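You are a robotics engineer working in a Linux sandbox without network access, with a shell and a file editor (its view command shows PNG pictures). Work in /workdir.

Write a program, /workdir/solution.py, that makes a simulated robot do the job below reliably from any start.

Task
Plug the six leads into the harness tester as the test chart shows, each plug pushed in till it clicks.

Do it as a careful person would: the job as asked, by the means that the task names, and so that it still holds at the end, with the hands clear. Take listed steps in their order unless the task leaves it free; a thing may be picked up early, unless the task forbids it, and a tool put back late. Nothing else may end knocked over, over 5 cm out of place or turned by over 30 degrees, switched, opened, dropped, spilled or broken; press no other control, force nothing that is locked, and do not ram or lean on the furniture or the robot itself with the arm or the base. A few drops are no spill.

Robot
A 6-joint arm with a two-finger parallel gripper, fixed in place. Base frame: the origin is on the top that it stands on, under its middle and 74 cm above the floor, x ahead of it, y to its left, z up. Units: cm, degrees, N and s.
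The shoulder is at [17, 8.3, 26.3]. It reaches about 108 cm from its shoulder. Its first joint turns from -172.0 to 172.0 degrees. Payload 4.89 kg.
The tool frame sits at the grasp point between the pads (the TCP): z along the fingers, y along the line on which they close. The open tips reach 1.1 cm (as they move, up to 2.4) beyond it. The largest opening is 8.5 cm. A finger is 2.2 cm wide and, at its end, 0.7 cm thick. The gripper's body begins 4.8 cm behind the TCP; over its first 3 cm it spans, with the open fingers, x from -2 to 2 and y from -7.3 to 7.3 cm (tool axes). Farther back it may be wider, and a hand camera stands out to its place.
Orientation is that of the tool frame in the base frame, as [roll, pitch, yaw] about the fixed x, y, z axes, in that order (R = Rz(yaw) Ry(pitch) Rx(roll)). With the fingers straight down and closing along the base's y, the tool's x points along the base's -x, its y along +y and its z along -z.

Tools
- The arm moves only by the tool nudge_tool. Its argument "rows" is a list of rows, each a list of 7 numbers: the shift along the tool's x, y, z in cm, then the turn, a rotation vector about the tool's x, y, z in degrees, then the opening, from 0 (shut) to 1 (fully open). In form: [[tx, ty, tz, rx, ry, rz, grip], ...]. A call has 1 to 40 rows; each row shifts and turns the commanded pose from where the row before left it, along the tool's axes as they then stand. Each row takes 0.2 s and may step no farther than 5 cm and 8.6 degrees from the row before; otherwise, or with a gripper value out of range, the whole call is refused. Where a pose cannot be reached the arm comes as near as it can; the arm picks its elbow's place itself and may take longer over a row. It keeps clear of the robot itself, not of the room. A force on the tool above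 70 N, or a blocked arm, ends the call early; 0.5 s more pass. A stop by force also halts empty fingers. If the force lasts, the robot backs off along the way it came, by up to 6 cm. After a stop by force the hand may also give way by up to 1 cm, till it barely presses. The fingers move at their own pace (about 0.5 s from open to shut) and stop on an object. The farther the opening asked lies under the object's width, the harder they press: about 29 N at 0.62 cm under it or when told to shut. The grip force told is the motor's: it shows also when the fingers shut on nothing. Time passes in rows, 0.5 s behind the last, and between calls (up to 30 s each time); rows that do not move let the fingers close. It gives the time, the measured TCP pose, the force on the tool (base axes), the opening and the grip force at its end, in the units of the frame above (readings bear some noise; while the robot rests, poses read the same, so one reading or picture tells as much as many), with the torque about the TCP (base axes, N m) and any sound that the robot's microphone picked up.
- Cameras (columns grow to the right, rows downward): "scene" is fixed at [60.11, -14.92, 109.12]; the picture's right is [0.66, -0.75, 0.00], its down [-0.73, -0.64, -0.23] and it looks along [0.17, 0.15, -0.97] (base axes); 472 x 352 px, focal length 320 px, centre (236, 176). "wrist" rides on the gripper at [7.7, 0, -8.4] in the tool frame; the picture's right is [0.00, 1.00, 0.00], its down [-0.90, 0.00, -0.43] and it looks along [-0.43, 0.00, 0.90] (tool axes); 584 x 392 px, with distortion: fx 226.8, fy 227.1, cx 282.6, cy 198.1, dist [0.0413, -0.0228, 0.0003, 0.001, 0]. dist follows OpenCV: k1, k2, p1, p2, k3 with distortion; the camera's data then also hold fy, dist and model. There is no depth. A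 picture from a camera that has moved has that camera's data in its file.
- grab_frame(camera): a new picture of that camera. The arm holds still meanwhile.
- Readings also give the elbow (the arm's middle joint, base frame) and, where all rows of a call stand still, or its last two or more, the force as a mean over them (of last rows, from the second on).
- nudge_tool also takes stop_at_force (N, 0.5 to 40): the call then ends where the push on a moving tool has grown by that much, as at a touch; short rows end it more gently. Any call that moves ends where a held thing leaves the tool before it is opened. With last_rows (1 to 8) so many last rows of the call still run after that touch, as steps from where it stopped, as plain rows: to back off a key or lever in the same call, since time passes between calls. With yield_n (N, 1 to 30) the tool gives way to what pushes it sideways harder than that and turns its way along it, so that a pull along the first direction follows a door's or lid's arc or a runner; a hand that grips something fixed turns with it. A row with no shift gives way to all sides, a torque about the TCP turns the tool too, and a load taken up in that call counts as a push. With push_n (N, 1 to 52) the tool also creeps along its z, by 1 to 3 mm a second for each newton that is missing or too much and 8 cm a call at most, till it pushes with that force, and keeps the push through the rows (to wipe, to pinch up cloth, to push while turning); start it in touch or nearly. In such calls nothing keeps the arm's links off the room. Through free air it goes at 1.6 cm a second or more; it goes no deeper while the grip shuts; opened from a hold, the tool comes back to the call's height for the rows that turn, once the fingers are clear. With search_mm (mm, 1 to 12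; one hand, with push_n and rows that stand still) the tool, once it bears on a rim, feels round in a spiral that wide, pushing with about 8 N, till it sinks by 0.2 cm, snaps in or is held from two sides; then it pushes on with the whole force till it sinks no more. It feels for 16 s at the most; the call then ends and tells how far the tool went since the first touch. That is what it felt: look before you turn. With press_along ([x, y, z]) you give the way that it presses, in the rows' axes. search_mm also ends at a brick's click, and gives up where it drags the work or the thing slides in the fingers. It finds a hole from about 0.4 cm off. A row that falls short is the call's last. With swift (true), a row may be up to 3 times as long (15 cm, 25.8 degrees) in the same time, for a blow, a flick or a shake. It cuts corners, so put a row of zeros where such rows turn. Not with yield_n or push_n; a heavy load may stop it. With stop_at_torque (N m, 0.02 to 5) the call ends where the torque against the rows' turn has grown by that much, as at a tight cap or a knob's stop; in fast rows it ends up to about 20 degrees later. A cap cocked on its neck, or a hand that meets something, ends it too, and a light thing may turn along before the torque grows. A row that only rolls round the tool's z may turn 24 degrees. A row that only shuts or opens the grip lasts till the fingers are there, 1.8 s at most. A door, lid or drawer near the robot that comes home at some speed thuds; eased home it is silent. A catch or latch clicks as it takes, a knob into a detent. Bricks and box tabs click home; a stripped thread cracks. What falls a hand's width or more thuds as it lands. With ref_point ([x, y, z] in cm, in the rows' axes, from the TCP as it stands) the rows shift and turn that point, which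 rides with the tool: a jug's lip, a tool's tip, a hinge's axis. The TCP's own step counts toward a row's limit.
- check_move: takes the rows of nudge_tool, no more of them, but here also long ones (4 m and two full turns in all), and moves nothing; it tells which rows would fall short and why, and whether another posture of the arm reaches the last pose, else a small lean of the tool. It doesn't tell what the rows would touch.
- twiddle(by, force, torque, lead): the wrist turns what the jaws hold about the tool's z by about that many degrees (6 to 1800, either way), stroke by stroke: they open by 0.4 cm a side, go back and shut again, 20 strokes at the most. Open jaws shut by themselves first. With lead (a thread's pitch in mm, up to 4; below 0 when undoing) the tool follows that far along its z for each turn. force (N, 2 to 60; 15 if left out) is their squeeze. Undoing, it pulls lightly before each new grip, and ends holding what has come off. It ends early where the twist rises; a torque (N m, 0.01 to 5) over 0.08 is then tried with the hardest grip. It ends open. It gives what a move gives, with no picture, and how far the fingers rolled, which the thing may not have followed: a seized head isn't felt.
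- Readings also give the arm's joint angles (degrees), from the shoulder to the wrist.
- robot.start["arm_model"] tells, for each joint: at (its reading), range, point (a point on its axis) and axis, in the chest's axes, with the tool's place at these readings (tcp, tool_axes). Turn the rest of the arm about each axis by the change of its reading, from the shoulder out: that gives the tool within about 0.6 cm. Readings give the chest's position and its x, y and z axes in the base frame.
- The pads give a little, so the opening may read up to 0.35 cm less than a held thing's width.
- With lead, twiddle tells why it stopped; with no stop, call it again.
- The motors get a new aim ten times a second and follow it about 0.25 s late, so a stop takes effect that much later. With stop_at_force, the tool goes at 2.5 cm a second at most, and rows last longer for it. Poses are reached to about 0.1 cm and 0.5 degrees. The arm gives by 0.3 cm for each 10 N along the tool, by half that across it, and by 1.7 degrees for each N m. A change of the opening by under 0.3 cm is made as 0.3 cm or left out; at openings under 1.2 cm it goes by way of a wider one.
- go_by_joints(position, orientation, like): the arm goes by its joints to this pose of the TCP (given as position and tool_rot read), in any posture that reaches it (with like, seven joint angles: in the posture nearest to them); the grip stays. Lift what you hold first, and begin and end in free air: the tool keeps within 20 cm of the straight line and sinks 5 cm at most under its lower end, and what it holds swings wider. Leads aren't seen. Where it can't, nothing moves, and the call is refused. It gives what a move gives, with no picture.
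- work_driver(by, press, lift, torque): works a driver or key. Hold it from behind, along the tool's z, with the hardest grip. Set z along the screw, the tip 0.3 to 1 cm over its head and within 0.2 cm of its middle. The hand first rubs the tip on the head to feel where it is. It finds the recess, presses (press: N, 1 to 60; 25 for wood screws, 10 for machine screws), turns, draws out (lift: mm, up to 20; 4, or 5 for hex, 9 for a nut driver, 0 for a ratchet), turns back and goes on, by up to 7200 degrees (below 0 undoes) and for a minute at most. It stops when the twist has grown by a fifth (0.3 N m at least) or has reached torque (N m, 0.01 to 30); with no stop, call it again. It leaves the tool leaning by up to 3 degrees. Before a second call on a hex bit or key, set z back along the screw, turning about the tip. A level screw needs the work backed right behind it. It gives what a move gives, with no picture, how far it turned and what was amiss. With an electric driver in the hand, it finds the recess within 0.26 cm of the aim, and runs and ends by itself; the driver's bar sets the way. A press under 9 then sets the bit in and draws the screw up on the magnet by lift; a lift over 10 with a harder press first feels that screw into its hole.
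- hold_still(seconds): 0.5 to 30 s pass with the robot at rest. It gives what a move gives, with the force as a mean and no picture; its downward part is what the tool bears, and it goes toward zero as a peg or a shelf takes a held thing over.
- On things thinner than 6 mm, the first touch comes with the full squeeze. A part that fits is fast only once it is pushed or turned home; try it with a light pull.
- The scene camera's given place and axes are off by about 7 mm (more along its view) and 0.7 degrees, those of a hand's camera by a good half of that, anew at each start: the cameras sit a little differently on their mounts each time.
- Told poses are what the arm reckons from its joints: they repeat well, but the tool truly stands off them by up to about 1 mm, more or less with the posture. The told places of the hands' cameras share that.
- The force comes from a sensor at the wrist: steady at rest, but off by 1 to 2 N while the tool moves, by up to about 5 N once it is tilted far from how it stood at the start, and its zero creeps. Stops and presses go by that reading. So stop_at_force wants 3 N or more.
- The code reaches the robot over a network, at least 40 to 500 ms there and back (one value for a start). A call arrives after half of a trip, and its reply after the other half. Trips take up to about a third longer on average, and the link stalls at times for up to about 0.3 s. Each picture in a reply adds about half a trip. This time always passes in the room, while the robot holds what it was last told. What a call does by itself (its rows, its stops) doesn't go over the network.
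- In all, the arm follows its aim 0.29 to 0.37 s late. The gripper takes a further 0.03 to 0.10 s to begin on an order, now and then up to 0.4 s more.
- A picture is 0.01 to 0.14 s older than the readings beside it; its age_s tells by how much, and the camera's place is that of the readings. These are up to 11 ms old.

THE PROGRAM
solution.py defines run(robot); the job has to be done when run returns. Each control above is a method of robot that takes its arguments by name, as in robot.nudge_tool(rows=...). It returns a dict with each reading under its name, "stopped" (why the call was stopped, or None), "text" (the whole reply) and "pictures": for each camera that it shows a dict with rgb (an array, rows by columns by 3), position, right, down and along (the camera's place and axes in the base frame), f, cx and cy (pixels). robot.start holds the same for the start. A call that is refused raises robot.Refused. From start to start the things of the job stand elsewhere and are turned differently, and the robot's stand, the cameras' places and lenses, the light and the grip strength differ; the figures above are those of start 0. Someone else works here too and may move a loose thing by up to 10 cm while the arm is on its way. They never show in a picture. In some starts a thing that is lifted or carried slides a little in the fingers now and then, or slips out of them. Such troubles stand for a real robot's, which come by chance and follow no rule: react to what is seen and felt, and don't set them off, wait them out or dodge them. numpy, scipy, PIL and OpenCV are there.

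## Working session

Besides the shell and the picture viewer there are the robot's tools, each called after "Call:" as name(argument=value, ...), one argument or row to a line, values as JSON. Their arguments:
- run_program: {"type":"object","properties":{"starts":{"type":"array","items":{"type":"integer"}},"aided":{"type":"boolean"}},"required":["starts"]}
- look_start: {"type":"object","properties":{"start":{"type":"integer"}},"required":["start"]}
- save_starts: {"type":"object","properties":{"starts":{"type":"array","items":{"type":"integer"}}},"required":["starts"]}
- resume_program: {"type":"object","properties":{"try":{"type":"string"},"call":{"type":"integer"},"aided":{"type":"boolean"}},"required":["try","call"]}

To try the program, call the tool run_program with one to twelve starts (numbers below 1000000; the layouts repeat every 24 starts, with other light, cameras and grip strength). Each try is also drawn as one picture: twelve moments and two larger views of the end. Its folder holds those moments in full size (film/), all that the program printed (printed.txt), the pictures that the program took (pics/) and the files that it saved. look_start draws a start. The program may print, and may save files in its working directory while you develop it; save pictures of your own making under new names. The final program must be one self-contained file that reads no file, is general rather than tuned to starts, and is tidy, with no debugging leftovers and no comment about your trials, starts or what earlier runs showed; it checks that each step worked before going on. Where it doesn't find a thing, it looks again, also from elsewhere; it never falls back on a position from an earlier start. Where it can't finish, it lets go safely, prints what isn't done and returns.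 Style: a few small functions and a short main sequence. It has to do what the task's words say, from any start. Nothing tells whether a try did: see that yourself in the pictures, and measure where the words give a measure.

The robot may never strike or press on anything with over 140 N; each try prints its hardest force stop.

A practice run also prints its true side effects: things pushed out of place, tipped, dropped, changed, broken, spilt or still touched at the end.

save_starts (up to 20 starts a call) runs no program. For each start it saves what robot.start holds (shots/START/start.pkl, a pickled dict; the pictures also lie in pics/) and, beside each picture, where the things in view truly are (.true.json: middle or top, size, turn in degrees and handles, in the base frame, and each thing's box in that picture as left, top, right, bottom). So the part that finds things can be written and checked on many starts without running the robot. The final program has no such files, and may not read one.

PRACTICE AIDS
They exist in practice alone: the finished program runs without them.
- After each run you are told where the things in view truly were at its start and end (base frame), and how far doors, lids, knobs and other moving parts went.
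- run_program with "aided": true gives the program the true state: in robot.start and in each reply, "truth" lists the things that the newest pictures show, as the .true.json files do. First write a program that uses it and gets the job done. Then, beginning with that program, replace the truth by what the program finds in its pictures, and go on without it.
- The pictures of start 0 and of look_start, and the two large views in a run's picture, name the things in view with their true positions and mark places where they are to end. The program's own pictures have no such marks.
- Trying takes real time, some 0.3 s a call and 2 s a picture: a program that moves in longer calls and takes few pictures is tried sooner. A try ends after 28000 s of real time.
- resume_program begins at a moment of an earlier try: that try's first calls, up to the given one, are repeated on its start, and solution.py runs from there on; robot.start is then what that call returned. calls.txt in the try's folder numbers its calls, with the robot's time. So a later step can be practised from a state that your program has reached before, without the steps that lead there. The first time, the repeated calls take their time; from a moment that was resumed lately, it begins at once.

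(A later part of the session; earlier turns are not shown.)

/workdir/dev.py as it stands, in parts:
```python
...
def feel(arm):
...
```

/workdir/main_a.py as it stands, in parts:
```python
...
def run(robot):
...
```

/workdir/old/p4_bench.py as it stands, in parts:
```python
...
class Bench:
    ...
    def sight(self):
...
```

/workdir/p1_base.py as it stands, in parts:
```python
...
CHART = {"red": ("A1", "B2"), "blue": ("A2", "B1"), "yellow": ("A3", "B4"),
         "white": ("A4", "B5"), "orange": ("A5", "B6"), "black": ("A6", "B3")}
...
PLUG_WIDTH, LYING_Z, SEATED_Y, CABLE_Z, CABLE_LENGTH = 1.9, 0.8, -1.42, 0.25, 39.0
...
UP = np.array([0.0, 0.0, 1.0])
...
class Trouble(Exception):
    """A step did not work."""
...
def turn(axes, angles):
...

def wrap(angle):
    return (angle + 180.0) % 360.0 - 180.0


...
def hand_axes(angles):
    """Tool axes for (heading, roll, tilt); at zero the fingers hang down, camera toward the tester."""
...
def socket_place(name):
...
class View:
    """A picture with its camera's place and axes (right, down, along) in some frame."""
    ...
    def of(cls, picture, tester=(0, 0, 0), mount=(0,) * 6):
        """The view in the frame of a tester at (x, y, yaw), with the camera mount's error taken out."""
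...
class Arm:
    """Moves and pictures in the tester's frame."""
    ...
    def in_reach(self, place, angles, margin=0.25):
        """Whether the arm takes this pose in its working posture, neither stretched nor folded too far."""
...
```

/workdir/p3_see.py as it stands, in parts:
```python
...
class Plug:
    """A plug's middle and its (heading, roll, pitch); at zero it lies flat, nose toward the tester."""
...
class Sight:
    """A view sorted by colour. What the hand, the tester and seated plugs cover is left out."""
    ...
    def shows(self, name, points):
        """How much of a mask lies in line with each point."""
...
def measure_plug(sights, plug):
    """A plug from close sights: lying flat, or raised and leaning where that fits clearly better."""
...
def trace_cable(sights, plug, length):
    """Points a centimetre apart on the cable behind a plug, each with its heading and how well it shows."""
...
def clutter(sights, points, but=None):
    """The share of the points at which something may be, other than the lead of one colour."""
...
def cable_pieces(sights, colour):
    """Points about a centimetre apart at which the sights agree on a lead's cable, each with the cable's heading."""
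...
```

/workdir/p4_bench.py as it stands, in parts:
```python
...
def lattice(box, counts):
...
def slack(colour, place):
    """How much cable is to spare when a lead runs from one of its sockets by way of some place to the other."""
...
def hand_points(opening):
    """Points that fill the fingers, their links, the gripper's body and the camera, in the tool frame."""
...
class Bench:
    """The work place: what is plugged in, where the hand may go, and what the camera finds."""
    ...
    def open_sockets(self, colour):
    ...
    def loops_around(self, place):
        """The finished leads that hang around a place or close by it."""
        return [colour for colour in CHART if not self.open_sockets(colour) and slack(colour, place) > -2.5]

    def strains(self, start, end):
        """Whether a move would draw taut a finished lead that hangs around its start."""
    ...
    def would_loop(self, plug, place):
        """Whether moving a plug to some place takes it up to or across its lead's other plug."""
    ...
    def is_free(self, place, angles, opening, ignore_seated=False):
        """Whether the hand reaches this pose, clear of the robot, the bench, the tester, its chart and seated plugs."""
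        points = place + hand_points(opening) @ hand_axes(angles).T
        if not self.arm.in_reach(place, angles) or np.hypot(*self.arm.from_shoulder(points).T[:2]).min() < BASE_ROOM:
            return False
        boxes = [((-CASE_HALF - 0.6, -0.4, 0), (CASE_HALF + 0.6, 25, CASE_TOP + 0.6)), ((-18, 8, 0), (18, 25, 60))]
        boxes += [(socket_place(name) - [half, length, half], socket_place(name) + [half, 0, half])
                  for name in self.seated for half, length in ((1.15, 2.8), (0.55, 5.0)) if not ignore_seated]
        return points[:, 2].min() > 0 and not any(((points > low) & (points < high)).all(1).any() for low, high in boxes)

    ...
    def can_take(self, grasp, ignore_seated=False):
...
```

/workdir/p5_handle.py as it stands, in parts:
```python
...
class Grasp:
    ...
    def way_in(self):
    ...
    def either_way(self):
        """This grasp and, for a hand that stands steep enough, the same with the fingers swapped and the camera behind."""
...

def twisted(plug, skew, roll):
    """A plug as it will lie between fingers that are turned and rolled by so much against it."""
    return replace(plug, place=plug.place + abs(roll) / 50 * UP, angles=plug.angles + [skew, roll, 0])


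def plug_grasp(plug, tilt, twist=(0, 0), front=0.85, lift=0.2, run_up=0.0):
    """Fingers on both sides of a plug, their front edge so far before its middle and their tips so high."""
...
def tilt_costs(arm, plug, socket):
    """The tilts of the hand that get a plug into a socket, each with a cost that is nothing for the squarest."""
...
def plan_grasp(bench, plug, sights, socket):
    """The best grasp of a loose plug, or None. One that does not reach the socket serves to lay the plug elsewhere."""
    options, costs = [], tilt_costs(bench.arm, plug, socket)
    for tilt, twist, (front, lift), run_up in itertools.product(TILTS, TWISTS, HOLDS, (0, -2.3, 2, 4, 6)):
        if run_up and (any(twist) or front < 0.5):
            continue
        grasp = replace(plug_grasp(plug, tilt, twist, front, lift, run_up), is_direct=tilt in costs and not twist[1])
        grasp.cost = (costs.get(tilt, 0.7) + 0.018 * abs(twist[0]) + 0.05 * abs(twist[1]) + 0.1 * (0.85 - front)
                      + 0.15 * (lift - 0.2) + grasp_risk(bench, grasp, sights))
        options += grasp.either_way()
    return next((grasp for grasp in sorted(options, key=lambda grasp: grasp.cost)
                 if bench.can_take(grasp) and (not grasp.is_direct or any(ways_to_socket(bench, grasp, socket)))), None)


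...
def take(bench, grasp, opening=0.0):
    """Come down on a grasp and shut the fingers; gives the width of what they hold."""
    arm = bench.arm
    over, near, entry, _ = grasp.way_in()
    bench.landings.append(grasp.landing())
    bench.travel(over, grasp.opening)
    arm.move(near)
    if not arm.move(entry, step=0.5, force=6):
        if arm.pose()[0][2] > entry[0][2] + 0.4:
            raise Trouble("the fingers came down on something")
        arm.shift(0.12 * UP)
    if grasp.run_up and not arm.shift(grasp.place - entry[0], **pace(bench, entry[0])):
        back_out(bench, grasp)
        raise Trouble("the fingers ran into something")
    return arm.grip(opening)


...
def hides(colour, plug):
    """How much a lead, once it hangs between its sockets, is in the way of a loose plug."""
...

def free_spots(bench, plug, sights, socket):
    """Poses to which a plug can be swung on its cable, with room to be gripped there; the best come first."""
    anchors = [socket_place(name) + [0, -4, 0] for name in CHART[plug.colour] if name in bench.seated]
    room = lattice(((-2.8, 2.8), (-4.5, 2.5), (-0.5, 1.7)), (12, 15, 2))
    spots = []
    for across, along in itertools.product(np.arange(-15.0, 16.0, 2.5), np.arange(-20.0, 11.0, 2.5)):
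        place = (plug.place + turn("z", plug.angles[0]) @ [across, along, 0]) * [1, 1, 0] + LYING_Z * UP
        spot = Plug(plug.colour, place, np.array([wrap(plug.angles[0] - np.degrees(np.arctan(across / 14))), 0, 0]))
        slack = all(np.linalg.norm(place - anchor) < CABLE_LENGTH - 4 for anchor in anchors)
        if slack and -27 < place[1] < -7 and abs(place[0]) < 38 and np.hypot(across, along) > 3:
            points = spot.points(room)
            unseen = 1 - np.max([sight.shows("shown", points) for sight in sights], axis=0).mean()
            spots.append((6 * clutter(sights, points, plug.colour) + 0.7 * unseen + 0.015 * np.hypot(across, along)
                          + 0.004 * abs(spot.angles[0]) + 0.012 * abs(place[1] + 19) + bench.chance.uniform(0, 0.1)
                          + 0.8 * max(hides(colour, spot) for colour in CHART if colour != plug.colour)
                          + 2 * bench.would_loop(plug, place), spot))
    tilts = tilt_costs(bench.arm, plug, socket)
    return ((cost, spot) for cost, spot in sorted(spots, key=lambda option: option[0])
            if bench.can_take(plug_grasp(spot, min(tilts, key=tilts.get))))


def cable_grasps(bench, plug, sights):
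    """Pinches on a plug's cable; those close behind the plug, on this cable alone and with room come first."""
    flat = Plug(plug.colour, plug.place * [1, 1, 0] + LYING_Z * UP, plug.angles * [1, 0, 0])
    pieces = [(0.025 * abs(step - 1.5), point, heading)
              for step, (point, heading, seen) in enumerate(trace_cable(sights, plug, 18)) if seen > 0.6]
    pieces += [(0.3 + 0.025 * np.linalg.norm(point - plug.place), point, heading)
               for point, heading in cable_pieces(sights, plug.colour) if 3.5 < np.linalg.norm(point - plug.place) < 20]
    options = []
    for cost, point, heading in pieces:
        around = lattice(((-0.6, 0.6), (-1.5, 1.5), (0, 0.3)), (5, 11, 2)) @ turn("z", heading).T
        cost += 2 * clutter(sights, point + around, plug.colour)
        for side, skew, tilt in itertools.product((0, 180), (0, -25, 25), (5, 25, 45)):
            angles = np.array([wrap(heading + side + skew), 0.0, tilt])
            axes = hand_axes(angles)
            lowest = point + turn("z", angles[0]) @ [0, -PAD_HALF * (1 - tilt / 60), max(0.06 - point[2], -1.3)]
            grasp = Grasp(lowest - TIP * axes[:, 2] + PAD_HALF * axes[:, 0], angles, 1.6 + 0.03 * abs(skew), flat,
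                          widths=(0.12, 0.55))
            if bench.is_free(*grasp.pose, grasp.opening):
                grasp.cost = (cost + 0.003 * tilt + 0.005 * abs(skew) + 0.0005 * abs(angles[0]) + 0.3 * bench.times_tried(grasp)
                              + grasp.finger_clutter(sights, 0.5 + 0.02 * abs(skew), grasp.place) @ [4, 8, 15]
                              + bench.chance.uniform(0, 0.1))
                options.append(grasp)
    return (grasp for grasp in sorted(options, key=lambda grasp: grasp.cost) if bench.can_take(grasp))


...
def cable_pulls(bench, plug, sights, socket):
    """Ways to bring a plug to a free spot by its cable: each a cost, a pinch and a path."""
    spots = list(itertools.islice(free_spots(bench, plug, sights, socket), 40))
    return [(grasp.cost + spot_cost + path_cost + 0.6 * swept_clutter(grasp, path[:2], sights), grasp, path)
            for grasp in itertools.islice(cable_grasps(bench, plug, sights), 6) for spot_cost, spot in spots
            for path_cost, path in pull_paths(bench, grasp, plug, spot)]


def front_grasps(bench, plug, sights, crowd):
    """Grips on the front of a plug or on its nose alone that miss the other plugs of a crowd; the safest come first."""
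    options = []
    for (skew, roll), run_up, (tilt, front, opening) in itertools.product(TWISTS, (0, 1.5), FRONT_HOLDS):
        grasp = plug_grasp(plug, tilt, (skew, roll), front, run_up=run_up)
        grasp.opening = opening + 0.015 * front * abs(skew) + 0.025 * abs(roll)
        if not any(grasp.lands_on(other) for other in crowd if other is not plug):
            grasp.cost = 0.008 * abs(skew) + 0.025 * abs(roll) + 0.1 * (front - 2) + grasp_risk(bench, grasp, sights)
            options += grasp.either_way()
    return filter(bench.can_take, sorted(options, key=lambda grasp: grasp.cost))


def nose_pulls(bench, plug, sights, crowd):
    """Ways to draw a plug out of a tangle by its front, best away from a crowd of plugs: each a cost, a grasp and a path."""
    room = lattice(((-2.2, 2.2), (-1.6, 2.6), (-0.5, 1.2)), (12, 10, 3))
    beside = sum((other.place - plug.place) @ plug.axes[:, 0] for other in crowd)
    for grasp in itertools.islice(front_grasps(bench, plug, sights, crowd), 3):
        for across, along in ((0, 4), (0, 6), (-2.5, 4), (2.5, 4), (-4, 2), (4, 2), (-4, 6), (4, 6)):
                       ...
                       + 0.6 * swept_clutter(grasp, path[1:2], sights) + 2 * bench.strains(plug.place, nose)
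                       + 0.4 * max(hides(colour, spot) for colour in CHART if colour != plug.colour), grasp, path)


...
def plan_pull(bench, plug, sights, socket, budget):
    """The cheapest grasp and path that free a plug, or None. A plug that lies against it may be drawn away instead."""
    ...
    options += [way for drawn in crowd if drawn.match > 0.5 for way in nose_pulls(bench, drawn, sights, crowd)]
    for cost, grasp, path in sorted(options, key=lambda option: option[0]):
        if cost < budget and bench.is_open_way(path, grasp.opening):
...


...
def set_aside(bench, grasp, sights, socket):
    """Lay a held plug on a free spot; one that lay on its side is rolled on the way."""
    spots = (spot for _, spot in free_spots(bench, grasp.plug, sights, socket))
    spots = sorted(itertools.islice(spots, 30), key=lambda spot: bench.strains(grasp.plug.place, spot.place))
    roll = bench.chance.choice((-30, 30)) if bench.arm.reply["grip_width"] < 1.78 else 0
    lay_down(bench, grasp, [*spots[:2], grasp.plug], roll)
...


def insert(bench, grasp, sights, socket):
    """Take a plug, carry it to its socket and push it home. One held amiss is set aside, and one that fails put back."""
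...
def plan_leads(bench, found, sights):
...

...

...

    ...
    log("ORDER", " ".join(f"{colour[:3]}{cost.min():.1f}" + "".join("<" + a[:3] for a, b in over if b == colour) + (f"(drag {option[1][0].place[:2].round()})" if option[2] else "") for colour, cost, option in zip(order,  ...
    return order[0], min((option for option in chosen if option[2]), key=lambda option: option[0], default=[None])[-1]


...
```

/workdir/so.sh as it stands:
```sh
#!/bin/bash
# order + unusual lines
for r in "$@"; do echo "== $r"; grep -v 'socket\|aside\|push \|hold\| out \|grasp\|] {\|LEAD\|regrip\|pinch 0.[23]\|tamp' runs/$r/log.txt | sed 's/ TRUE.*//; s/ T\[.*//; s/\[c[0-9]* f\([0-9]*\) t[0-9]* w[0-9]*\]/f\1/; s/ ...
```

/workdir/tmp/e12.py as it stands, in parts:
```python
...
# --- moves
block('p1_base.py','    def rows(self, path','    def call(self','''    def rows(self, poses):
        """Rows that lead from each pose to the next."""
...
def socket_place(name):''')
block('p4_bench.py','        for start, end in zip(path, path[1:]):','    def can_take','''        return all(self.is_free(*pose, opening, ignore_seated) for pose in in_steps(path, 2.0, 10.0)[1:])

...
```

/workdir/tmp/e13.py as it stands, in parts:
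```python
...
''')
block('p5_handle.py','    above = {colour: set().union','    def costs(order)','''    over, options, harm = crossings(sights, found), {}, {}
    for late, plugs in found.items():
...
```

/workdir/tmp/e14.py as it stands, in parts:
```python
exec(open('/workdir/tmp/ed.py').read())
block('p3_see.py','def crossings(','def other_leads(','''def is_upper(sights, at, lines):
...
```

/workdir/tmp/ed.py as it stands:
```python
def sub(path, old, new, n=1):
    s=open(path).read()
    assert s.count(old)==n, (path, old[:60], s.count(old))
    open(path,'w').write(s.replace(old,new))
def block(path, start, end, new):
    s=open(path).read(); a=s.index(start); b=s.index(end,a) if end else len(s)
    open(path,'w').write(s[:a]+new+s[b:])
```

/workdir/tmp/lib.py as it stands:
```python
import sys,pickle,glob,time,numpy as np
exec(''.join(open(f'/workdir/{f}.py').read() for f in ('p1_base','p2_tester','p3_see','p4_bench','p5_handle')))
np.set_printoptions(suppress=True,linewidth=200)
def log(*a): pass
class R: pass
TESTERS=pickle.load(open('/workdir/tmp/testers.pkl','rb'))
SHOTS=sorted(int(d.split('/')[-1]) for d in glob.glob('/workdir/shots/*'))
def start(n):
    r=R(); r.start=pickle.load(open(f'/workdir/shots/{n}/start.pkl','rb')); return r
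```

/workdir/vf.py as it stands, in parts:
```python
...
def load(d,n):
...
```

View /workdir/tmp/a.png

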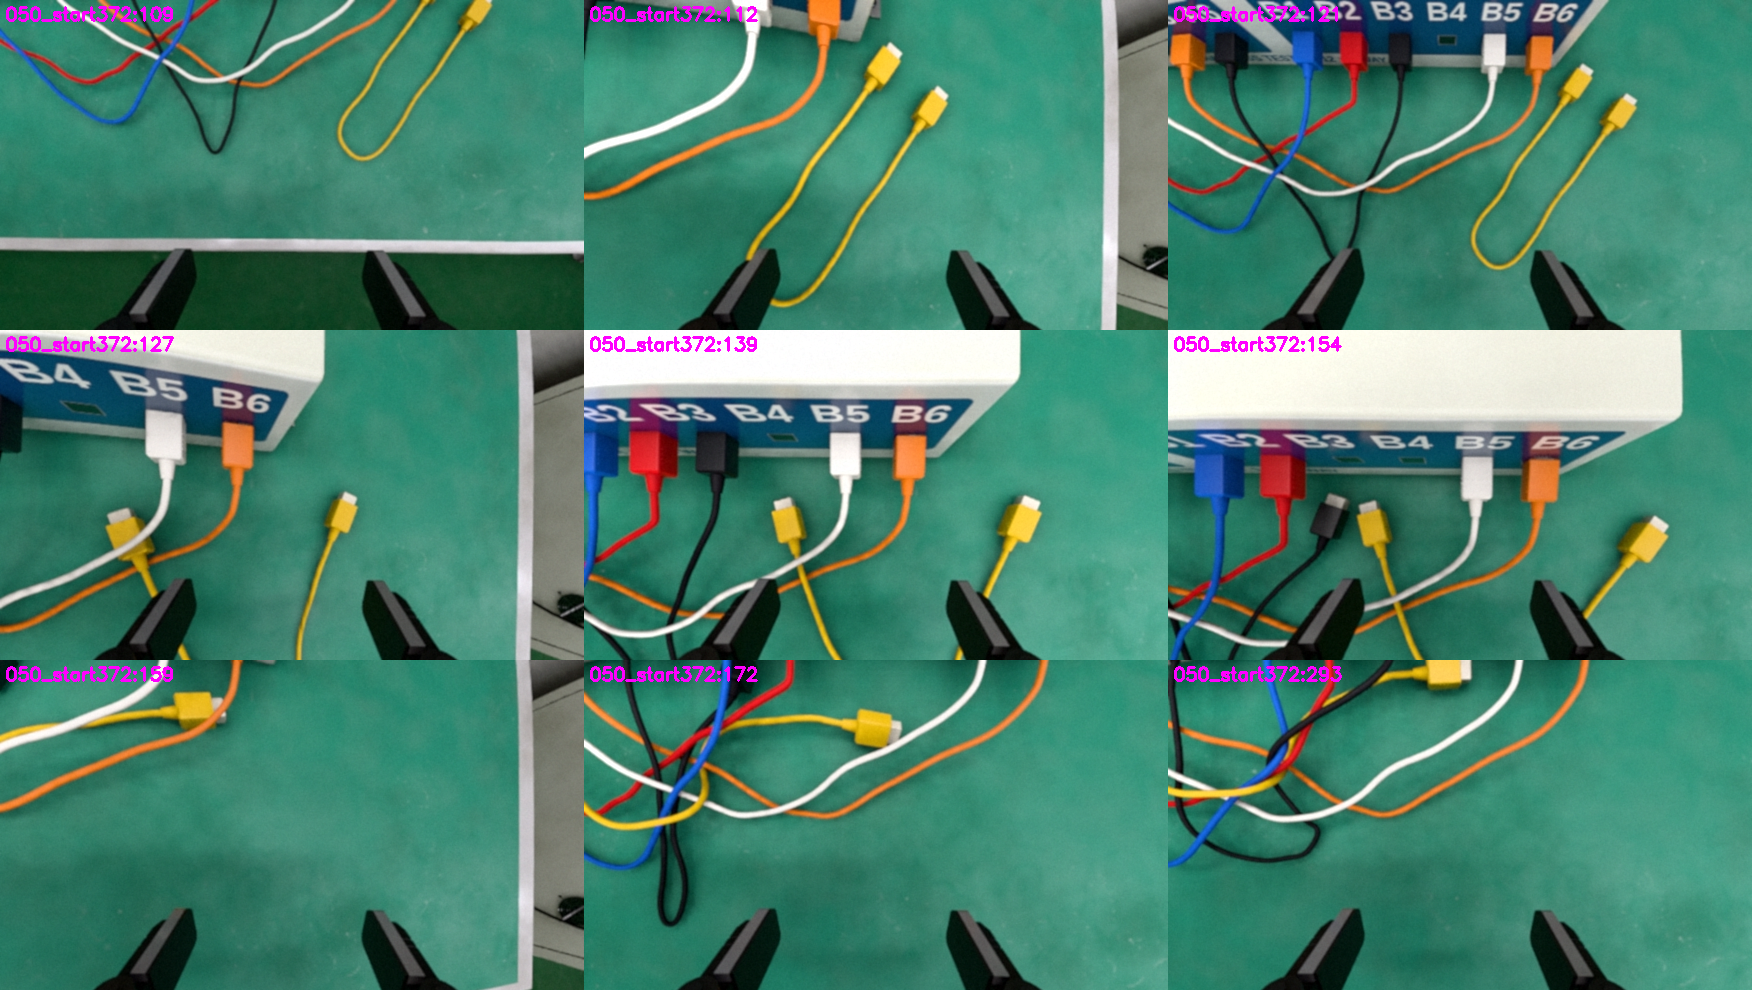

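```bash
cd /workdir && cat > tmp/t21.py <<'E'
exec(open('/workdir/tmp/lib.py').read())
sys.path.insert(0,'/workdir')
from vf import load
def state(run,frames):
    d='/workdir/runs/'+run; k=int(run.split('start')[1])%24
    arm=Arm(start(k)); arm.tester,arm.mount,arm.white,arm.hand=pickle.load(open(d+'/calib.pkl','rb'))
    F=[load(d,n) for n in frames]; arm.tester,arm.mount=F[-1]['tester'],F[-1]['mount']
    bench=Bench(arm); bench.seated=set(F[-1]['seated'])
    return arm,bench,[Sight(View.of(f['pic'],arm.tester,arm.mount),arm.white,arm.hand,bench.seated) for f in F]
def P(c,x,y,h,z=0.8): return Plug(c,np.array([x,y,z],float),np.array([h,0,0.]))
E
cat > tmp/t22.py <<'E'
exec(open('/workdir/tmp/t21.py').read())
arm,bench,S=state('050_start372',[112,113])
plug=measure_plug(S,P('yellow',29.7,-2.4,-34)); g=plan_grasp(bench,plug,S,'A3'); print(g.place.round(2),g.angles,g.opening,g.run_up,g.cost,g.is_direct)
pts=g.place+hand_points(g.opening)@hand_axes(g.angles).T
for nm,lo,hi in (('case',(-28,0,0),(28,9,10.3)),('B6',(23.5,-2.7,3.8),(25.5,0,5.5)),('B6 cable',(24,-6,3.5),(25,-2.7,5))):
    dd=np.linalg.norm(np.maximum(np.maximum(np.array(lo)-pts,pts-np.array(hi)),0),axis=1); print(nm,dd.min().round(2),pts[dd.argmin()].round(1),hand_points(g.opening)[dd.argmin()].round(1))
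print('reach',[arm.in_reach(*p,margin=m) for p in g.way_in() for m in (0.25,1,2)])
arm,bench,S=state('050_start372',[119,120,121,122]); bench.loose['yellow']=[plug,P('yellow',34.4,-5.5,-33)]
for c,s in itertools.islice(free_spots(bench,plug,S,'A3'),8): print(round(c,2),s.place.round(1),s.angles.round())
arm,bench,S=state('050_start372',[293,294,295,296])
plug=measure_plug(S[:2],P('yellow',14.9,-2.4,-85)); print(plug)
print('trace',[(p[:2].round(1).tolist(),round(s,1)) for p,h,s in trace_cable(S,plug,18)])
print('pieces',[(p.round(1).tolist(),h) for p,h in cable_pieces(S,'yellow')])
print('spots',len(list(free_spots(bench,plug,S,'B4'))),'grasps',[(g.place.round(1),g.angles,round(g.cost,2)) for g in itertools.islice(cable_grasps(bench,plug,S),6)])
E
python tmp/t22.py; grep -n 'f4[5-9] \|f5[0-1] ' runs/048_start375/log.txt | cut -c1-150
```

```text
[28.74 -3.81  2.94] [-33.82090504   0.          47.        ] 2.75 0 0.1710832204488315 True
case 0.68 [28.3 -0.6  2.2] [ 1.1 -2.1  2.3]
B6 0.2 [23.8 -2.9  4.8] [ 0.  -4.6 -2.7]
B6 cable 0.0 [25.  -4.6  4. ] [-1.1 -2.7 -2.7]
reach [np.True_, np.True_, np.True_, np.True_, np.True_, np.True_, np.True_, np.True_, np.True_, np.True_, np.True_, np.True_]
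0.44 [ 16.4 -17.7   0.8] [-24.   0.   0.]
0.46 [ 19.9 -17.    0.8] [-34.   0.   0.]
0.48 [ 17.8 -15.6   0.8] [-24.   0.   0.]
0.5 [ 22.7 -12.8   0.8] [-34.   0.   0.]
0.5 [ 18.5 -19.    0.8] [-34.   0.   0.]
0.51 [ 21.3 -14.9   0.8] [-34.   0.   0.]
0.61 [ 24.1 -10.7   0.8] [-34.   0.   0.]
0.67 [ 14.4 -16.3   0.8] [-14.   0.   0.]
Plug(colour='yellow', place=array([14.87971347, -2.40753401,  1.62313292]), angles=array([-85.03052773,  -0.        ,   2.1955372 ]), match=np.float64(0.7144945727679342))
trace [([11.7, -2.4], np.float32(0.6)), ([10.7, -2.5], np.float32(0.7)), ([9.8, -2.8], np.float32(0.7)), ([8.9, -3.2], np.float32(0.6)), ([8.0, -3.7], np.float32(0.7)), ([7.1, -4.1], np.float32(0.6)), ([6.1, -4.4], np.float32(0.7)), ([5.2, -4.9], np.float32(0.7)), ([4.3, -5.3], np.float32(0.6)), ([3.6, -6.0], np.float32(0.8)), ([2.8, -6.6], np.float32(0.7)), ([2.2, -7.4], np.float32(1.0)), ([1.9, -8.4], np.float32(0.8))]
pieces [([-10.7, -9.5, 3.0], np.float64(72.0)), ([-9.7, -9.8, 3.0], np.float64(72.0)), ([-8.5, -10.1, 3.8], np.float64(72.0)), ([-12.4, -8.6, 3.8], np.float64(60.0)), ([-7.1, -10.7, 3.8], np.float64(60.0)), ([11.6, -2.5, 1.0], np.float64(96.0)), ([-13.4, -8.0, 3.8], np.float64(60.0)), ([-6.2, -11.0, 4.4], np.float64(60.0)), ([10.3, -2.8, 1.0], np.float64(108.0)), ([-11.6, -9.2, 3.0], np.float64(72.0)), ([-4.9, -11.9, 4.4], np.float64(60.0)), ([-14.3, -7.4, 3.8], np.float64(60.0)), ([-4.0, -12.5, 4.4], np.float64(60.0)), ([-15.2, -6.8, 3.8], np.float64(48.0)), ([12.5, -2.3, 1.0], np.float64(96.0)), ([0.8, -13.0, 4.4], np.float64(96.0)), ([2.0, -12.5, 3.8], np.float64(120.0)), ([-0.1, -13.1, 4.4], np.float64(96.0)), ([-3.1, -12.8, 4.4], np.float64(72.0)), ([-2.0, -13.1, 4.4], np.float64(84.0)), ([9.5, -3.4, 1.6], np.float64(108.0)), ([5.8, -5.0, 1.6], np.float64(108.0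)), ([2.0, -7.9, 0.2], np.float64(168.0)), ([6.7, -4.6, 1.6], np.float64(120.0)), ([2.5, -7.0, 0.2], np.float64(144.0)), ([4.4, -5.5, 1.0], np.float64(120.0)), ([8.6, -3.5, 1.0], np.float64(120.0)), ([7.6, -4.1, 1.6], np.float64(120.0)), ([-16.0, -6.1, 3.8], np.float64(48.0)), ([-1.0, -13.0, 4.4], np.float64(84.0)), ([3.4, -6.4, 1.0], np.float64(144.0)), ([13.4, -2.6, 1.0], np.float64(72.0)), ([2.8, -11.9, 3.8], np.float64(132.0))]
spots 0 grasps [(array([ 2.2, -6.8,  2.7]), array([-74.03052773,   0.        ,  25.        ]), np.float64(0.86)), (array([ 2.6, -6.7,  2.5]), array([-53.03052773,   0.        ,  45.        ]), np.float64(0.89)), (array([ 2.3, -7.1,  2.7]), array([-49.03052773,   0.        ,  25.        ]), np.float64(0.93)), (array([ 3. , -6.4,  2.7]), array([-53.03052773,   0.        ,  25.        ]), np.float64(1.0)), (array([ 2.5, -7.2,  2.7]), array([-24.03052773,   0.        ,  25.        ]), np.float64(1.09)), (array([ 1.9, -7.4,  2.5]), array([-49.03052773,   0.        ,  45.        ]), np.float64(1.1))]
29:[c140 f45 t284 w380] plug yellow A3 [28.85 -5.55  0.8 ] [-7.8  0.   0. ] 0.9 0.44 TRUE d[ 0.04 -0.21  0.1 ] yaw -8 tilt 88 z [0.0, 1.7]
30:[c144 f45 t294 w382] grasp [-21.8   0.   47. ] 3.31 run-up 0 0.44 1.95 True
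31:[c145 f46 t294 w383] hold 1.95 slid 0.23 turned 6.0 0.81 -22 TRUE d[-0.02  0.02  0.1 ] yaw -15 tilt 88 z [0.0, 1.8]
32:[c145 f46 t294 w383] out [(0.02, 0, 0), (0.02, 0, 0)]
33:[c151 f47 t324 w412] hold 1.95 slid 0.01 turned -0.5 0.85 0 TRUE d[ 0.05 -0.19  0.  ] yaw 0 tilt 88 z [5.1, 6.9]
34:[c151 f47 t324 w412] aside 0.0 0.13
35:[c153 f47 t330 w416] push A3 (0, 0, 0) [-0.    0.26  0.07] 1.95 [] True [-0.  0.  0.]
36:[c154 f47 t333 w418] push A3 (0, 0, 6) [-0.11  0.41  0.06] 1.91 [] True [-0.  0.  0.]
37:[c155 f47 t336 w421] push A3 (0, 0, -6) [-0.13  0.38 -0.05] 1.91 [] True [-0.  0.  0.]
38:[c164 f47 t352 w426] tamp A3 [] p[-16.06  -3.45   6.09
39:[c171 f49 t359 w428] socket A3 None TRUE d[-0.01 -2.85 -3.75] yaw 39 tilt 85 z [-0.1, 1.9]
```

```bash
cd /workdir && python - <<'E'
exec(open('/workdir/tmp/ed.py').read())
sub('p4_bench.py','''        return [colour for colour in CHART if not self.open_sockets(colour) and slack(colour, place) > -2.5]
''','''        return [colour for colour, (left, right) in CHART.items() if not self.open_sockets(colour)
                and slack(colour, place) > -2.5 and socket_place(left)[0] - 2 < place[0] < socket_place(right)[0] + 2]
''')
sub('p4_bench.py','((1.15, 2.8), (0.55, 5.0))','((1.2, 2.9), (0.8, 5.3))')
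block('p5_handle.py','def free_spots(bench, plug, sights, socket):','def cable_grasps(bench, plug, sights):','''def exposure(bench, spot):
    """How much the other leads, and the finished ones above all, are in the way of a plug laid on some spot."""
    return max(hides(colour, spot) * (1 if bench.open_sockets(colour) else 1.6) for colour in CHART if colour != spot.colour)


def free_spots(bench, plug, sights, socket):
    """Poses to which a plug can be swung on its cable, with room to be gripped there: each a cost and a pose, best first."""
    anchors = [socket_place(name) + [0, -4, 0] for name in CHART[plug.colour] if name in bench.seated]
    room = lattice(((-2.8, 2.8), (-4.5, 2.5), (-0.5, 1.7)), (12, 15, 2))
    tilts, spots = tilt_costs(bench.arm, plug, socket), []
    for across, along in itertools.product(np.arange(-15.0, 16.0, 2.5), np.arange(-20.0, 11.0, 2.5)):
        place = (plug.place + turn("z", plug.angles[0]) @ [across, along, 0]) * [1, 1, 0] + LYING_Z * UP
        spot = Plug(plug.colour, place, np.array([wrap(plug.angles[0] - np.degrees(np.arctan(across / 14))), 0, 0]))
        is_slack = all(np.linalg.norm(place - anchor) < CABLE_LENGTH - 4 for anchor in anchors)
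        if is_slack and -27 < place[1] < -7 and abs(place[0]) < 38 and np.hypot(across, along) > 3:
            points = spot.points(room)
            unseen = 1 - np.max([sight.shows("shown", points) for sight in sights], axis=0).mean()
            grasps = [grasp for tilt in tilts for grasp in replace(plug_grasp(spot, tilt), cost=tilts[tilt]).either_way()]
            reach = next((grasp.cost for grasp in cheapest_first(grasps) if bench.can_take(grasp)), 2.0)
            spots.append((6 * clutter(sights, points, plug.colour) + 0.7 * unseen + 0.015 * np.hypot(across, along)
                          + 0.004 * abs(spot.angles[0]) + 0.012 * abs(place[1] + 19) + bench.chance.uniform(0, 0.1)
                          + 0.8 * exposure(bench, spot) + 2 * bench.would_loop(plug, place) + reach, spot))
    return sorted(spots, key=lambda option: option[0])


''')
sub('p5_handle.py','''                       + 0.4 * max(hides(colour, spot) for colour in CHART if colour != plug.colour), grasp, path)''','''                       + 0.4 * exposure(bench, spot), grasp, path)''')
sub('p5_handle.py','''def twisted(plug, skew, roll):''','''def cheapest_first(grasps):
    return sorted(grasps, key=lambda grasp: grasp.cost)


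def twisted(plug, skew, roll):''')
sub('p5_handle.py','''    return next((grasp for grasp in sorted(options, key=lambda grasp: grasp.cost)
''','''    return next((grasp for grasp in cheapest_first(options)
''')
sub('p5_handle.py','''    return (grasp for grasp in sorted(options, key=lambda grasp: grasp.cost) if bench.can_take(grasp))
''','''    return filter(bench.can_take, cheapest_first(options))
''')
sub('p5_handle.py','''    return filter(bench.can_take, sorted(options, key=lambda grasp: grasp.cost))
''','''    return filter(bench.can_take, cheapest_first(options))
''')
sub('p5_handle.py','''    spots = list(itertools.islice(free_spots(bench, plug, sights, socket), 40))
''','''    spots = free_spots(bench, plug, sights, socket)[:40]
''')
sub('p5_handle.py','''    spots = (spot for _, spot in free_spots(bench, grasp.plug, sights, socket))
    spots = sorted(itertools.islice(spots, 30), key=lambda spot: bench.strains(grasp.plug.place, spot.place))
''','''    spots = [spot for _, spot in free_spots(bench, grasp.plug, sights, socket)[:30]]
    spots.sort(key=lambda spot: bench.strains(grasp.plug.place, spot.place))
''')
sub('p5_handle.py','''            raise Trouble("the fingers came down on something")
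''','''            log("landed", feel(arm), entry[0].round(1))
            raise Trouble("the fingers came down on something")
''')
E
cat > tmp/t22.py <<'E'
exec(open('/workdir/tmp/t21.py').read())
def log(*a): print(*a)
arm,bench,S=state('050_start372',[112,113])
plug=measure_plug(S,P('yellow',29.7,-2.4,-34)); g=plan_grasp(bench,plug,S,'A3'); print(g.place.round(2),g.angles,g.opening,g.run_up,g.cost,g.is_direct)
arm,bench,S=state('050_start372',[119,120,121,122]); bench.loose['yellow']=[plug,P('yellow',34.4,-5.5,-33)]
t=time.time(); plan_pull(bench,plug,S,'A3',9); print(time.time()-t)
arm,bench,S=state('050_start372',[293,294,295,296])
plug=measure_plug(S[:2],P('yellow',14.9,-2.4,-85))
t=time.time(); plan_pull(bench,plug,S,'B4',9); print(time.time()-t)
E
python tmp/t22.py; W=100 ./so.sh 050_start379 050_start362
```

```text
== 050_start379
f13 ORDER ora0.0 whi0.0<blu red1.1(drag [ 5 -20]) blu1.4 bla1.0(drag [ 15 -20]) yel0.0
f18 ORDER ora0.0 whi0.0<blu red0.9(drag [ 11 -20]) blu1.4 bla0.9(drag [ 15 -20]) yel0.0
f23 ORDER ora0.0 whi0.0<blu red0.9 blu1.4 bla1.0(drag [ 15 -20]) yel0.0
f28 ORDER ora0.0 whi0.0<blu red0.8 blu1.4 bla0.5 yel0.0
f31 orange B6 [ -0.28 -12.44] [-0.7] 0.85 0.19
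f36 orange A5 [ -2.93 -13.97] [54.5] 0.82 0.06
f43 ORDER whi0.0<blu red0.7 blu1.4 bla0.2 yel0.0
f46 white B5 [-23.74 -2.8] [-6.7] 0.91 0.05
f51 white A4 [-11.76 -14.38] [68.7] 0.92 0.0
f58 ORDER blu0.0 red0.0 bla0.0 yel0.0
f61 blue B1 [-4.31 -8.44 1.32] [-36.9 0 -4.9] 0.71 0.83
f63 pull blue 0.56 0.12 [] [ -9 -15.3 2.5] [-33 0 5] lift 0.7 by [ -7.5 -10 ]
f63 pull stopped p[-12.31 -19.65 3.2 ] a[-32.8 0.2 5.1] F[ 1.4 2.1 -0.3]
f66 blue B1 [ -7.24 -12.31 1.12] [-36.6 0 5.2] 0.93 0.14
f68 failed the gave way in the fingers at B1
f68 lay down [ -7.3 -12.3 1.1] [-35 0 5] 0
f68 !gave way in the fingers at B1
f75 blue B1 [ -7.64 -12.56] [-9.2] 0.87 0.03
f80 blue A2 [-21.46 -15.76] [74.8] 0.87 0.01
f87 ORDER red0.0 bla0.0 yel0.0
f90 red A1 [ 5.79 -17.51] [-7.6] 0.86 0.26
f95 red B2 [ 1.62 -20.02] [-88] 0.84 0.09
f102 ORDER bla0.0 yel0.0
f105 black A6 [ 12.74 -17.4] [11.2] 0.83 0.15
f110 black B3 [ 20.32 -18.04] [-79.3] 0.82 0.0
f117 ORDER yel0.0
f120 yellow A3 [30.43 -8.86] [19.8] 0.9 0.11
f122 failed the did not enter A3
f122 lay down [30.4 -8.9 0.8] [20] 0
f122 !did not enter A3
f129 yellow A3 [26.11 -9.61] [35] 0.91 0.6
f131 pull yellow nose 0.33 0.03 [] [26.1 -9.5 2.8] [35 0 22] lift 0.3 by [-4.4 -0.7]
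f131 pinch 1.87
f134 yellow A3 [ 21.69 -10.14] [54.3] 0.87 0.03
f139 yellow B4 [ 10 -15.73 1.08] [-80.6 0 -5 ] 0.89 0.52
f141 failed the did not enter B4
f141 lay down [ 12.2 -15.4 1.1] [-81 -0 -5] 0
f141 !did not enter B4
f146 yellow B4 [ 12.06 -15.68] [-60.2] 0.81 0.36
f148 pull yellow nose 0.45 0.07 [] [ 12.8 -15.2 2.6] [-60] lift 0.3 by [5.2 3 ]
f148 pinch 2.11
f151 yellow B4 [ 15.97 -13.01] [-64.2] 0.83 0.51
f153 lay down [ 5.8 -9.9 0.8] [-34] 0
f156 yellow B4 [ 5.52 -9.75 1.04] [-27.9 0 -7.8] 0.87 1.25
f158 pull yellow nose 1.38 0.49 [] [ 5.5 -9.9 3 ] [-14 0 32] lift 0.3 by [1.8 3.5]
f158 pinch 1.9
f162 yellow B4 [ 7.53 -6.78] [-23.3] 0.73 0.54
f164 lay down [ 4.7 -8.1 0.8] [-2] 0
f164 lay down [ 15.3 -18.1 0.8] [-48] 0
f164 lay down [ 7.7 -6.2 0.8] [-12] 0
f167 yellow B4 [ 7.55 -6] [-13.7] 0.69 0.52
f190 SEATED 12 []
== 050_start362
f12 ORDER bla0.0 ora1.9<whi whi2.0<ora red1.7(drag [ 5 -24]) blu0.0 yel0.7<bla
f17 ORDER bla0.0 ora1.9<whi whi2.0<ora red2.0(drag [ 10 -23]) blu0.0 yel0.7<bla
f22 ORDER bla0.0 ora1.9<whi whi2.0<ora red2.2(drag [ 11 -23]) blu0.0 yel0.7<bla
f22 hook stopped p[ 7.41 -34.13 2.43] a[ -0.5 0.2 -11.9] F[-0.1 -2.3 0.4]
f27 ORDER bla0.0 ora1.9<whi whi2.0<ora red2.5 blu0.0 yel0.7<bla
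f30 black A6 [22.51 -6.53] [8.6] 0.85 0.53 
f38 black B3 [ 20.67 -16.23] [-27.3] 0.85 0.06 
f45 ORDER ora0.0<whi whi1.6<ora red1.6 yel1.6 blu0.0
f48 orange B6 [ -1.05 -15.32] [-35.6] 0.83 0.4
f53 orange A5 [-9.43 -5.08] [52.5] 0.85 0.38
f60 ORDER whi0.0 red1.1 yel1.0 blu0.0
f63 white B5 [-8.11 -7.68 3.05] [ 66.1 -15.9 3.2] 0.92 0.45
f64 !another lead is between the fingers with the white plug
f71 white B5 [-7.02 -7.8 2.64] [ 67.3 -20.8 1 ] 0.9 0.47
f84 white B5 [21.14 -4.42 1.35] [-24.1 0 -21.3] 0.94 0.07
f85 !white is not in its place between the fingers
f92 white B5 [21.44 -4.42 1.44] [-24.6 0 -21 ] 0.95 0.4
f93 !white is not in its place between the fingers
f100 white A4 [-16.69 -9.83] [109.1] 0.9 0.04
f105 white B5 [21.02 -4.49 1.4 ] [-27.8 0 -18.1] 0.95 0.42
f112 ORDER red0.0 yel0.4 blu0.0
f115 red A1 [ 2.83 -17.8] [6.3] 0.83 0.99
f117 pull red 0.44 0.09 [] [ 3.6 -25.1 2.5] [6 0 5] lift 0.7 by [-2.3 -2.3]
f120 red A1 [ -1.2 -20.6 0.8] [19.4] 0.84 0.41
f125 red B2 [ 6.66 -19.39] [-58.8] 0.84 0.31
f132 ORDER yel0.0 blu0.0
f135 yellow A3 [ 14.08 -19.38] [11.5] 0.89 0.03
f140 yellow B4 [ 10.4 -21.11] [-92] 0.88 0.03
f147 ORDER blu0.0
f150 blue B1 [-31.66 -8.06] [-31.7] 0.88 0.38
f156 blue A2 [-21.08 -15.28] [72.8] 0.88 0.01
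f179 SEATED 12 []Traceback (most recent call last):
  File "/workdir/tmp/t22.py", line 4, in <module>
    plug=measure_plug(S,P('yellow',29.7,-2.4,-34)); g=plan_grasp(bench,plug,S,'A3'); print(g.place.round(2),g.angles,g.opening,g.run_up,g.cost,g.is_direct)
                                                                                           ^^^^^^^
AttributeError: 'NoneType' object has no attribute 'place'
```

```bash
cd /workdir && sed -i "s/; print(g.place.round(2),g.angles,g.opening,g.run_up,g.cost,g.is_direct)/; print(g)/" tmp/t22.py; python tmp/t22.py;  grep 'f6[678] \|f12[012] \|f139 \|f14[01] ' runs/050_start379/log.txt | cut -d' ' -f2,5- | cut -c1-135
```

```text
None
pull yellow  0.65 0.21 [] [26.7 -6.9  2.5] [-34.   0.  45.] lift 4.0 by [-12.4 -15.7]
12.837158441543579
pull yellow  4.26 0.83 [] [ 2.2 -6.8  2.7] [-74.   0.  25.] lift 0.7 by [ -3.7 -15.4]
6.788856506347656
f66 plug blue B1 [ -7.24 -12.31   1.12] [-36.6   0.    5.2] 0.93 0.14 TRUE d[-0.01 -0.11 -0.02] yaw -36 tilt 95 z [-0.1, 2.4]
f66 grasp [-36.6   0.   45.2] 2.75 run-up 0 0.14 1.9 True
f67 hold 1.9 slid -0.05 turned 0.7 0.81 -37 TRUE d[-0.07 -0.17 -0.05] yaw -34 tilt 94 z [0.0, 1.9]
f67 aside -0.03 -0.11
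f67 out [(0.23, 0, 0), (0.23, 0, 0)]
f68 hold 1.9 slid -0.01 turned 1.3 0.84 0 TRUE d[-0.   -0.08 -0.05] yaw 1 tilt 89 z [5.2, 7.0]
f68 aside -0.05 -0.11
f68 push B1 (0, 0, 0) [-0.02  0.18  0.15] 1.9 [] True [-0.  0.  0.]
f68 push B1 (0, 0, 0) [-0.01  0.34  0.27] 1.9 [] True [-0.  0.  0.]
f68 push B1 (0, 0, 6) [-0.02  0.22  0.19] 1.9 [] True [-0.  0.  0.]
f68 push B1 (0, 0, 0) [-0.03  0.3  -0.21] 1.9 [] True [-0.  0.  0.]
f68 push B1 (0, 0, 6) [-0.07  0.21 -0.28] 1.9 [] True [-0.  0.  0.]
f68 push B1 (0, 0, 0) [-0.03  0.41 -0.07] 1.9 [] True [-0. -4.  0.]
f68 push B1 (0, 0, 6) [ 0.01  0.33 -0.07] 1.9 [] True [-0. -4.  0.]
f68 push B1 (0, 0, -6) [0.06 1.67 0.1 ] 1.9 [] False [-0. -4.  0.]
f68 failed the plug gave way in the fingers at B1
f68 lay down [ -7.3 -12.3   1.1] [-35.   0.   5.] 0
f68 TROUBLE the plug gave way in the fingers at B1
f120 plug yellow A3 [30.43 -8.86  0.8 ] [19.8  0.   0. ] 0.9 0.11 TRUE d[-0.01 -0.11  0.  ] yaw 20 tilt 90 z [0.0, 1.6]
f120 grasp [19.8  0.  22. ] 2.75 run-up 0 0.11 1.87 True
f121 hold 1.87 slid -0.0 turned -0.0 0.83 19 TRUE d[-0.02 -0.08 -0.03] yaw 19 tilt 91 z [0.0, 1.6]
f121 aside 0.01 -0.1
f121 out [(0.0, 0, 0), (0.0, 0, 0)]
f122 hold 1.87 slid -0.02 turned 0.0 0.81 0 TRUE d[ 0.06 -0.06 -0.05] yaw 0 tilt 100 z [4.7, 7.2]
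f122 aside 0.02 -0.1
f122 push A3 (0, 0, 0) [ 0.08 -0.07 -0.02] 1.87 [] True [-0.  0.  0.]
f122 push A3 (0, 0, 0) [-0.07 -0.13  0.22] 1.87 [] True [-0.  0.  0.]
f122 push A3 (0, 0, 0) [ 0.01  0.21 -0.36] 1.9 [] True [-0.  0.  0.]
f122 push A3 (0, 0, 0) [-0.04 -0.08 -0.08] 1.9 [] True [-0. -4.  0.]
f122 push A3 (0, 0, 0) [ 0.04 -0.04 -0.03] 1.9 [] True [-0.  4.  0.]
f122 push A3 (0, 0, 0) [-0.22 -0.12 -0.05] 1.9 [] True [-0.  0.  0.]
f122 push A3 (0, 0, 0) [ 0.1   0.1  -0.19] 1.9 [] True [-0.  0.  0.]
f122 push A3 (0, 0, 0) [ 0.07 -0.03  0.61] 1.9 [] True [-0.  0.  0.]
f122 push A3 (0, 0, 0) [ 0.02 -0.03 -0.57] 1.9 [] True [-0.  0.  0.]
f122 push A3 (0, 0, 0) [ 0.04  0.12 -0.06] 1.9 [] True [-0. -8.  0.]
f122 push A3 (0, 0, 0) [ 0.01  0.09 -0.06] 1.9 [] True [-0.  8.  0.]
f122 failed the plug did not enter A3
f122 lay down [30.4 -8.9  0.8] [20.  0.  0.] 0
f122 TROUBLE the plug did not enter A3
f139 plug yellow B4 [ 10.   -15.73   1.08] [-80.6   0.   -5. ] 0.89 0.52 TRUE d[ 0.05 -0.06  0.02] yaw -81 tilt 84 z [-0.1, 2.3]
f139 grasp [-80.6   0.    5. ] 2.75 run-up 4 0.52 1.97 True
f140 hold 1.97 slid 0.19 turned -0.3 0.8 -80 TRUE d[ 0.1  -0.06 -0.18] yaw -81 tilt 84 z [-0.1, 2.1]
f140 aside -0.1 -0.1
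f140 out [(0.38, 0, 0), (0.13, 0, 2)]
f141 hold 1.97 slid -0.01 turned 0.0 0.77 0 TRUE d[ 0.03 -0.11 -0.18] yaw 0 tilt 89 z [4.7, 6.6]
f141 aside -0.0 -0.1
f141 push B4 (0, 0, 0) [ 0.04  0.06 -0.02] 1.9 [] True [-0.  0.  0.]
f141 push B4 (0, 0, 0) [0.03 0.2  0.22] 1.9 [] True [-0.  0.  0.]
f141 push B4 (0, 0, 0) [ 0.01  0.04 -0.4 ] 1.9 [] True [-0.  0.  0.]
f141 push B4 (0, 0, 0) [ 0.    0.06 -0.06] 1.9 [] True [-0. -4.  0.]
f141 push B4 (0, 0, 0) [-0.02  0.09 -0.06] 1.9 [] True [-0.  4.  0.]
f141 push B4 (0, 0, 0) [-0.11  0.04 -0.04] 1.9 [] True [-0.  0.  0.]
f141 push B4 (0, 0, 0) [ 0.08  0.06 -0.06] 1.9 [] True [-0.  0.  0.]
f141 push B4 (0, 0, 0) [0.03 0.03 0.44] 1.9 [] True [-0.  0.  0.]
f141 push B4 (0, 0, 0) [-0.04  0.04 -0.55] 1.9 [] True [-0.  0.  0.]
f141 push B4 (0, 0, 0) [ 0.01  0.05 -0.11] 1.9 [] True [-0. -8.  0.]
f141 push B4 (0, 0, 0) [ 0.02  0.04 -0.04] 1.9 [] True [-0.  8.  0.]
f141 failed the plug did not enter B4
f141 lay down [ 12.2 -15.4   1.1] [-81.  -0.  -5.] 0
f141 TROUBLE the plug did not enter B4
```

```bash
cd /workdir && python - <<'E'
exec(open('/workdir/tmp/ed.py').read())
block('p5_handle.py','def free_spots(bench, plug, sights, socket):','def cable_grasps(bench, plug, sights):','''def reach_cost(bench, spot, tilts):
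    """The cost of the best plain grasp of a plug on some spot, given the costs of the hand's tilts."""
    grasps = [grasp for tilt in tilts for grasp in replace(plug_grasp(spot, tilt), cost=tilts[tilt]).either_way()]
    return next((grasp.cost for grasp in cheapest_first(grasps) if bench.can_take(grasp)), 2.0)


def free_spots(bench, plug, sights, socket):
    """Poses to which a plug can be swung on its cable, with room to be gripped there: each a cost and a pose, best first."""
    anchors = [socket_place(name) + [0, -4, 0] for name in CHART[plug.colour] if name in bench.seated]
    room = lattice(((-2.8, 2.8), (-4.5, 2.5), (-0.5, 1.7)), (12, 15, 2))
    tilts, spots = tilt_costs(bench.arm, plug, socket), []
    for across, along in itertools.product(np.arange(-15.0, 16.0, 2.5), np.arange(-20.0, 11.0, 2.5)):
        place = (plug.place + turn("z", plug.angles[0]) @ [across, along, 0]) * [1, 1, 0] + LYING_Z * UP
        spot = Plug(plug.colour, place, np.array([wrap(plug.angles[0] - np.degrees(np.arctan(across / 14))), 0, 0]))
        is_slack = all(np.linalg.norm(place - anchor) < CABLE_LENGTH - 4 for anchor in anchors)
        if is_slack and -27 < place[1] < -7 and abs(place[0]) < 38 and np.hypot(across, along) > 3:
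            points = spot.points(room)
            unseen = 1 - np.max([sight.shows("shown", points) for sight in sights], axis=0).mean()
            spots.append((6 * clutter(sights, points, plug.colour) + 0.7 * unseen + 0.015 * np.hypot(across, along)
                          + 0.004 * abs(spot.angles[0]) + 0.012 * abs(place[1] + 19) + bench.chance.uniform(0, 0.1)
                          + 0.8 * exposure(bench, spot) + 2 * bench.would_loop(plug, place), spot))
    return sorted(((cost + reach_cost(bench, spot, tilts), spot) for cost, spot in sorted(spots, key=first)[:50]), key=first)


''')
sub('p5_handle.py','sorted(options, key=lambda option: option[0])','sorted(options, key=first)')
sub('p5_handle.py','key=lambda option: option[0], default=[None])','key=first, default=[None])')
sub('p1_base.py','''def wrap(angle):''','''def first(option):
    return option[0]


def wrap(angle):''')
E
grep -n '\bfirst\b' p*.py | grep -v '"""' | cut -c1-150; python - <<'E'
import cProfile,pstats
cProfile.run(open('/workdir/tmp/t22.py').read(),'/tmp/prof'); pstats.Stats('/tmp/prof').sort_stats('cumtime').print_stats(22)
E
```

```text
p1_base.py:81:def first(option):
p1_base.py:224:        for first in range(0, len(poses) - 1, 40):
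p1_base.py:225:            stretch = poses[first:first + 41]
p4_bench.py:131:        first = (near[0], min(near[1] - 3, -8), 27)
p4_bench.py:132:        for camera in [first] + sorted(SURVEY, key=lambda camera: abs(camera[0] - first[0])):
p5_handle.py:229:    return sorted(((cost + reach_cost(bench, spot, tilts), spot) for cost, spot in sorted(spots, key=first)[:50]), key=first)
p5_handle.py:332:    for cost, grasp, path in sorted(options, key=first):
p5_handle.py:758:    return order[0], min((option for option in chosen if option[2]), key=first, default=[None])[-1]
None
pull yellow  0.65 0.21 [] [26.7 -6.9  2.5] [-34.   0.  45.] lift 4.0 by [-12.4 -15.7]
11.076832056045532
pull yellow  4.26 0.83 [] [ 2.2 -6.8  2.7] [-74.   0.  25.] lift 0.7 by [ -3.7 -15.4]
11.7763671875
Mon Dec 28 05:09:41 2026    /tmp/prof

         8732874 function calls (8711725 primitive calls) in 32.285 seconds

   Ordered by: cumulative time
   List reduced from 2765 to 22 due to restriction <22>

   ncalls  tottime  percall  cumtime  percall filename:lineno(function)
    538/1    0.051    0.000   32.308   32.308 {built-in method builtins.exec}
        2    0.001    0.001   22.852   11.426 <string>:1197(plan_pull)
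        2    0.011    0.006   18.329    9.164 <string>:1153(cable_pulls)
    49820    0.162    0.000    9.669    0.000 <string>:451(shows)
      680    0.191    0.000    8.362    0.012 <string>:1127(swept_clutter)
      942    0.036    0.000    8.020    0.009 <string>:928(finger_clutter)
    62910    5.411    0.000    7.964    0.000 <string>:134(pixels)
        2    0.067    0.033    7.868    3.934 <string>:1102(cable_grasps)
     3447    0.147    0.000    6.732    0.002 <string>:620(clutter)
      962    0.109    0.000    4.912    0.005 <string>:657(other_leads)
      376    0.012    0.000    4.367    0.012 <string>:991(grasp_risk)
        3    0.003    0.001    4.362    1.454 <string>:4(state)
       10    1.250    0.125    4.289    0.429 <string>:432(__init__)
        2    0.002    0.001    3.850    1.925 <string>:1173(nose_pulls)
   191799    3.529    0.000    3.529    0.000 {method 'reduce' of 'numpy.ufunc' objects}
        2    0.004    0.002    3.343    1.672 <string>:1161(front_grasps)
       14    0.001    0.000    2.989    0.214 <string>:495(fit_plug)
    11691    0.741    0.000    2.989    0.000 <string>:917(carried)
     3881    0.320    0.000    2.818    0.001 <string>:760(is_free)
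```

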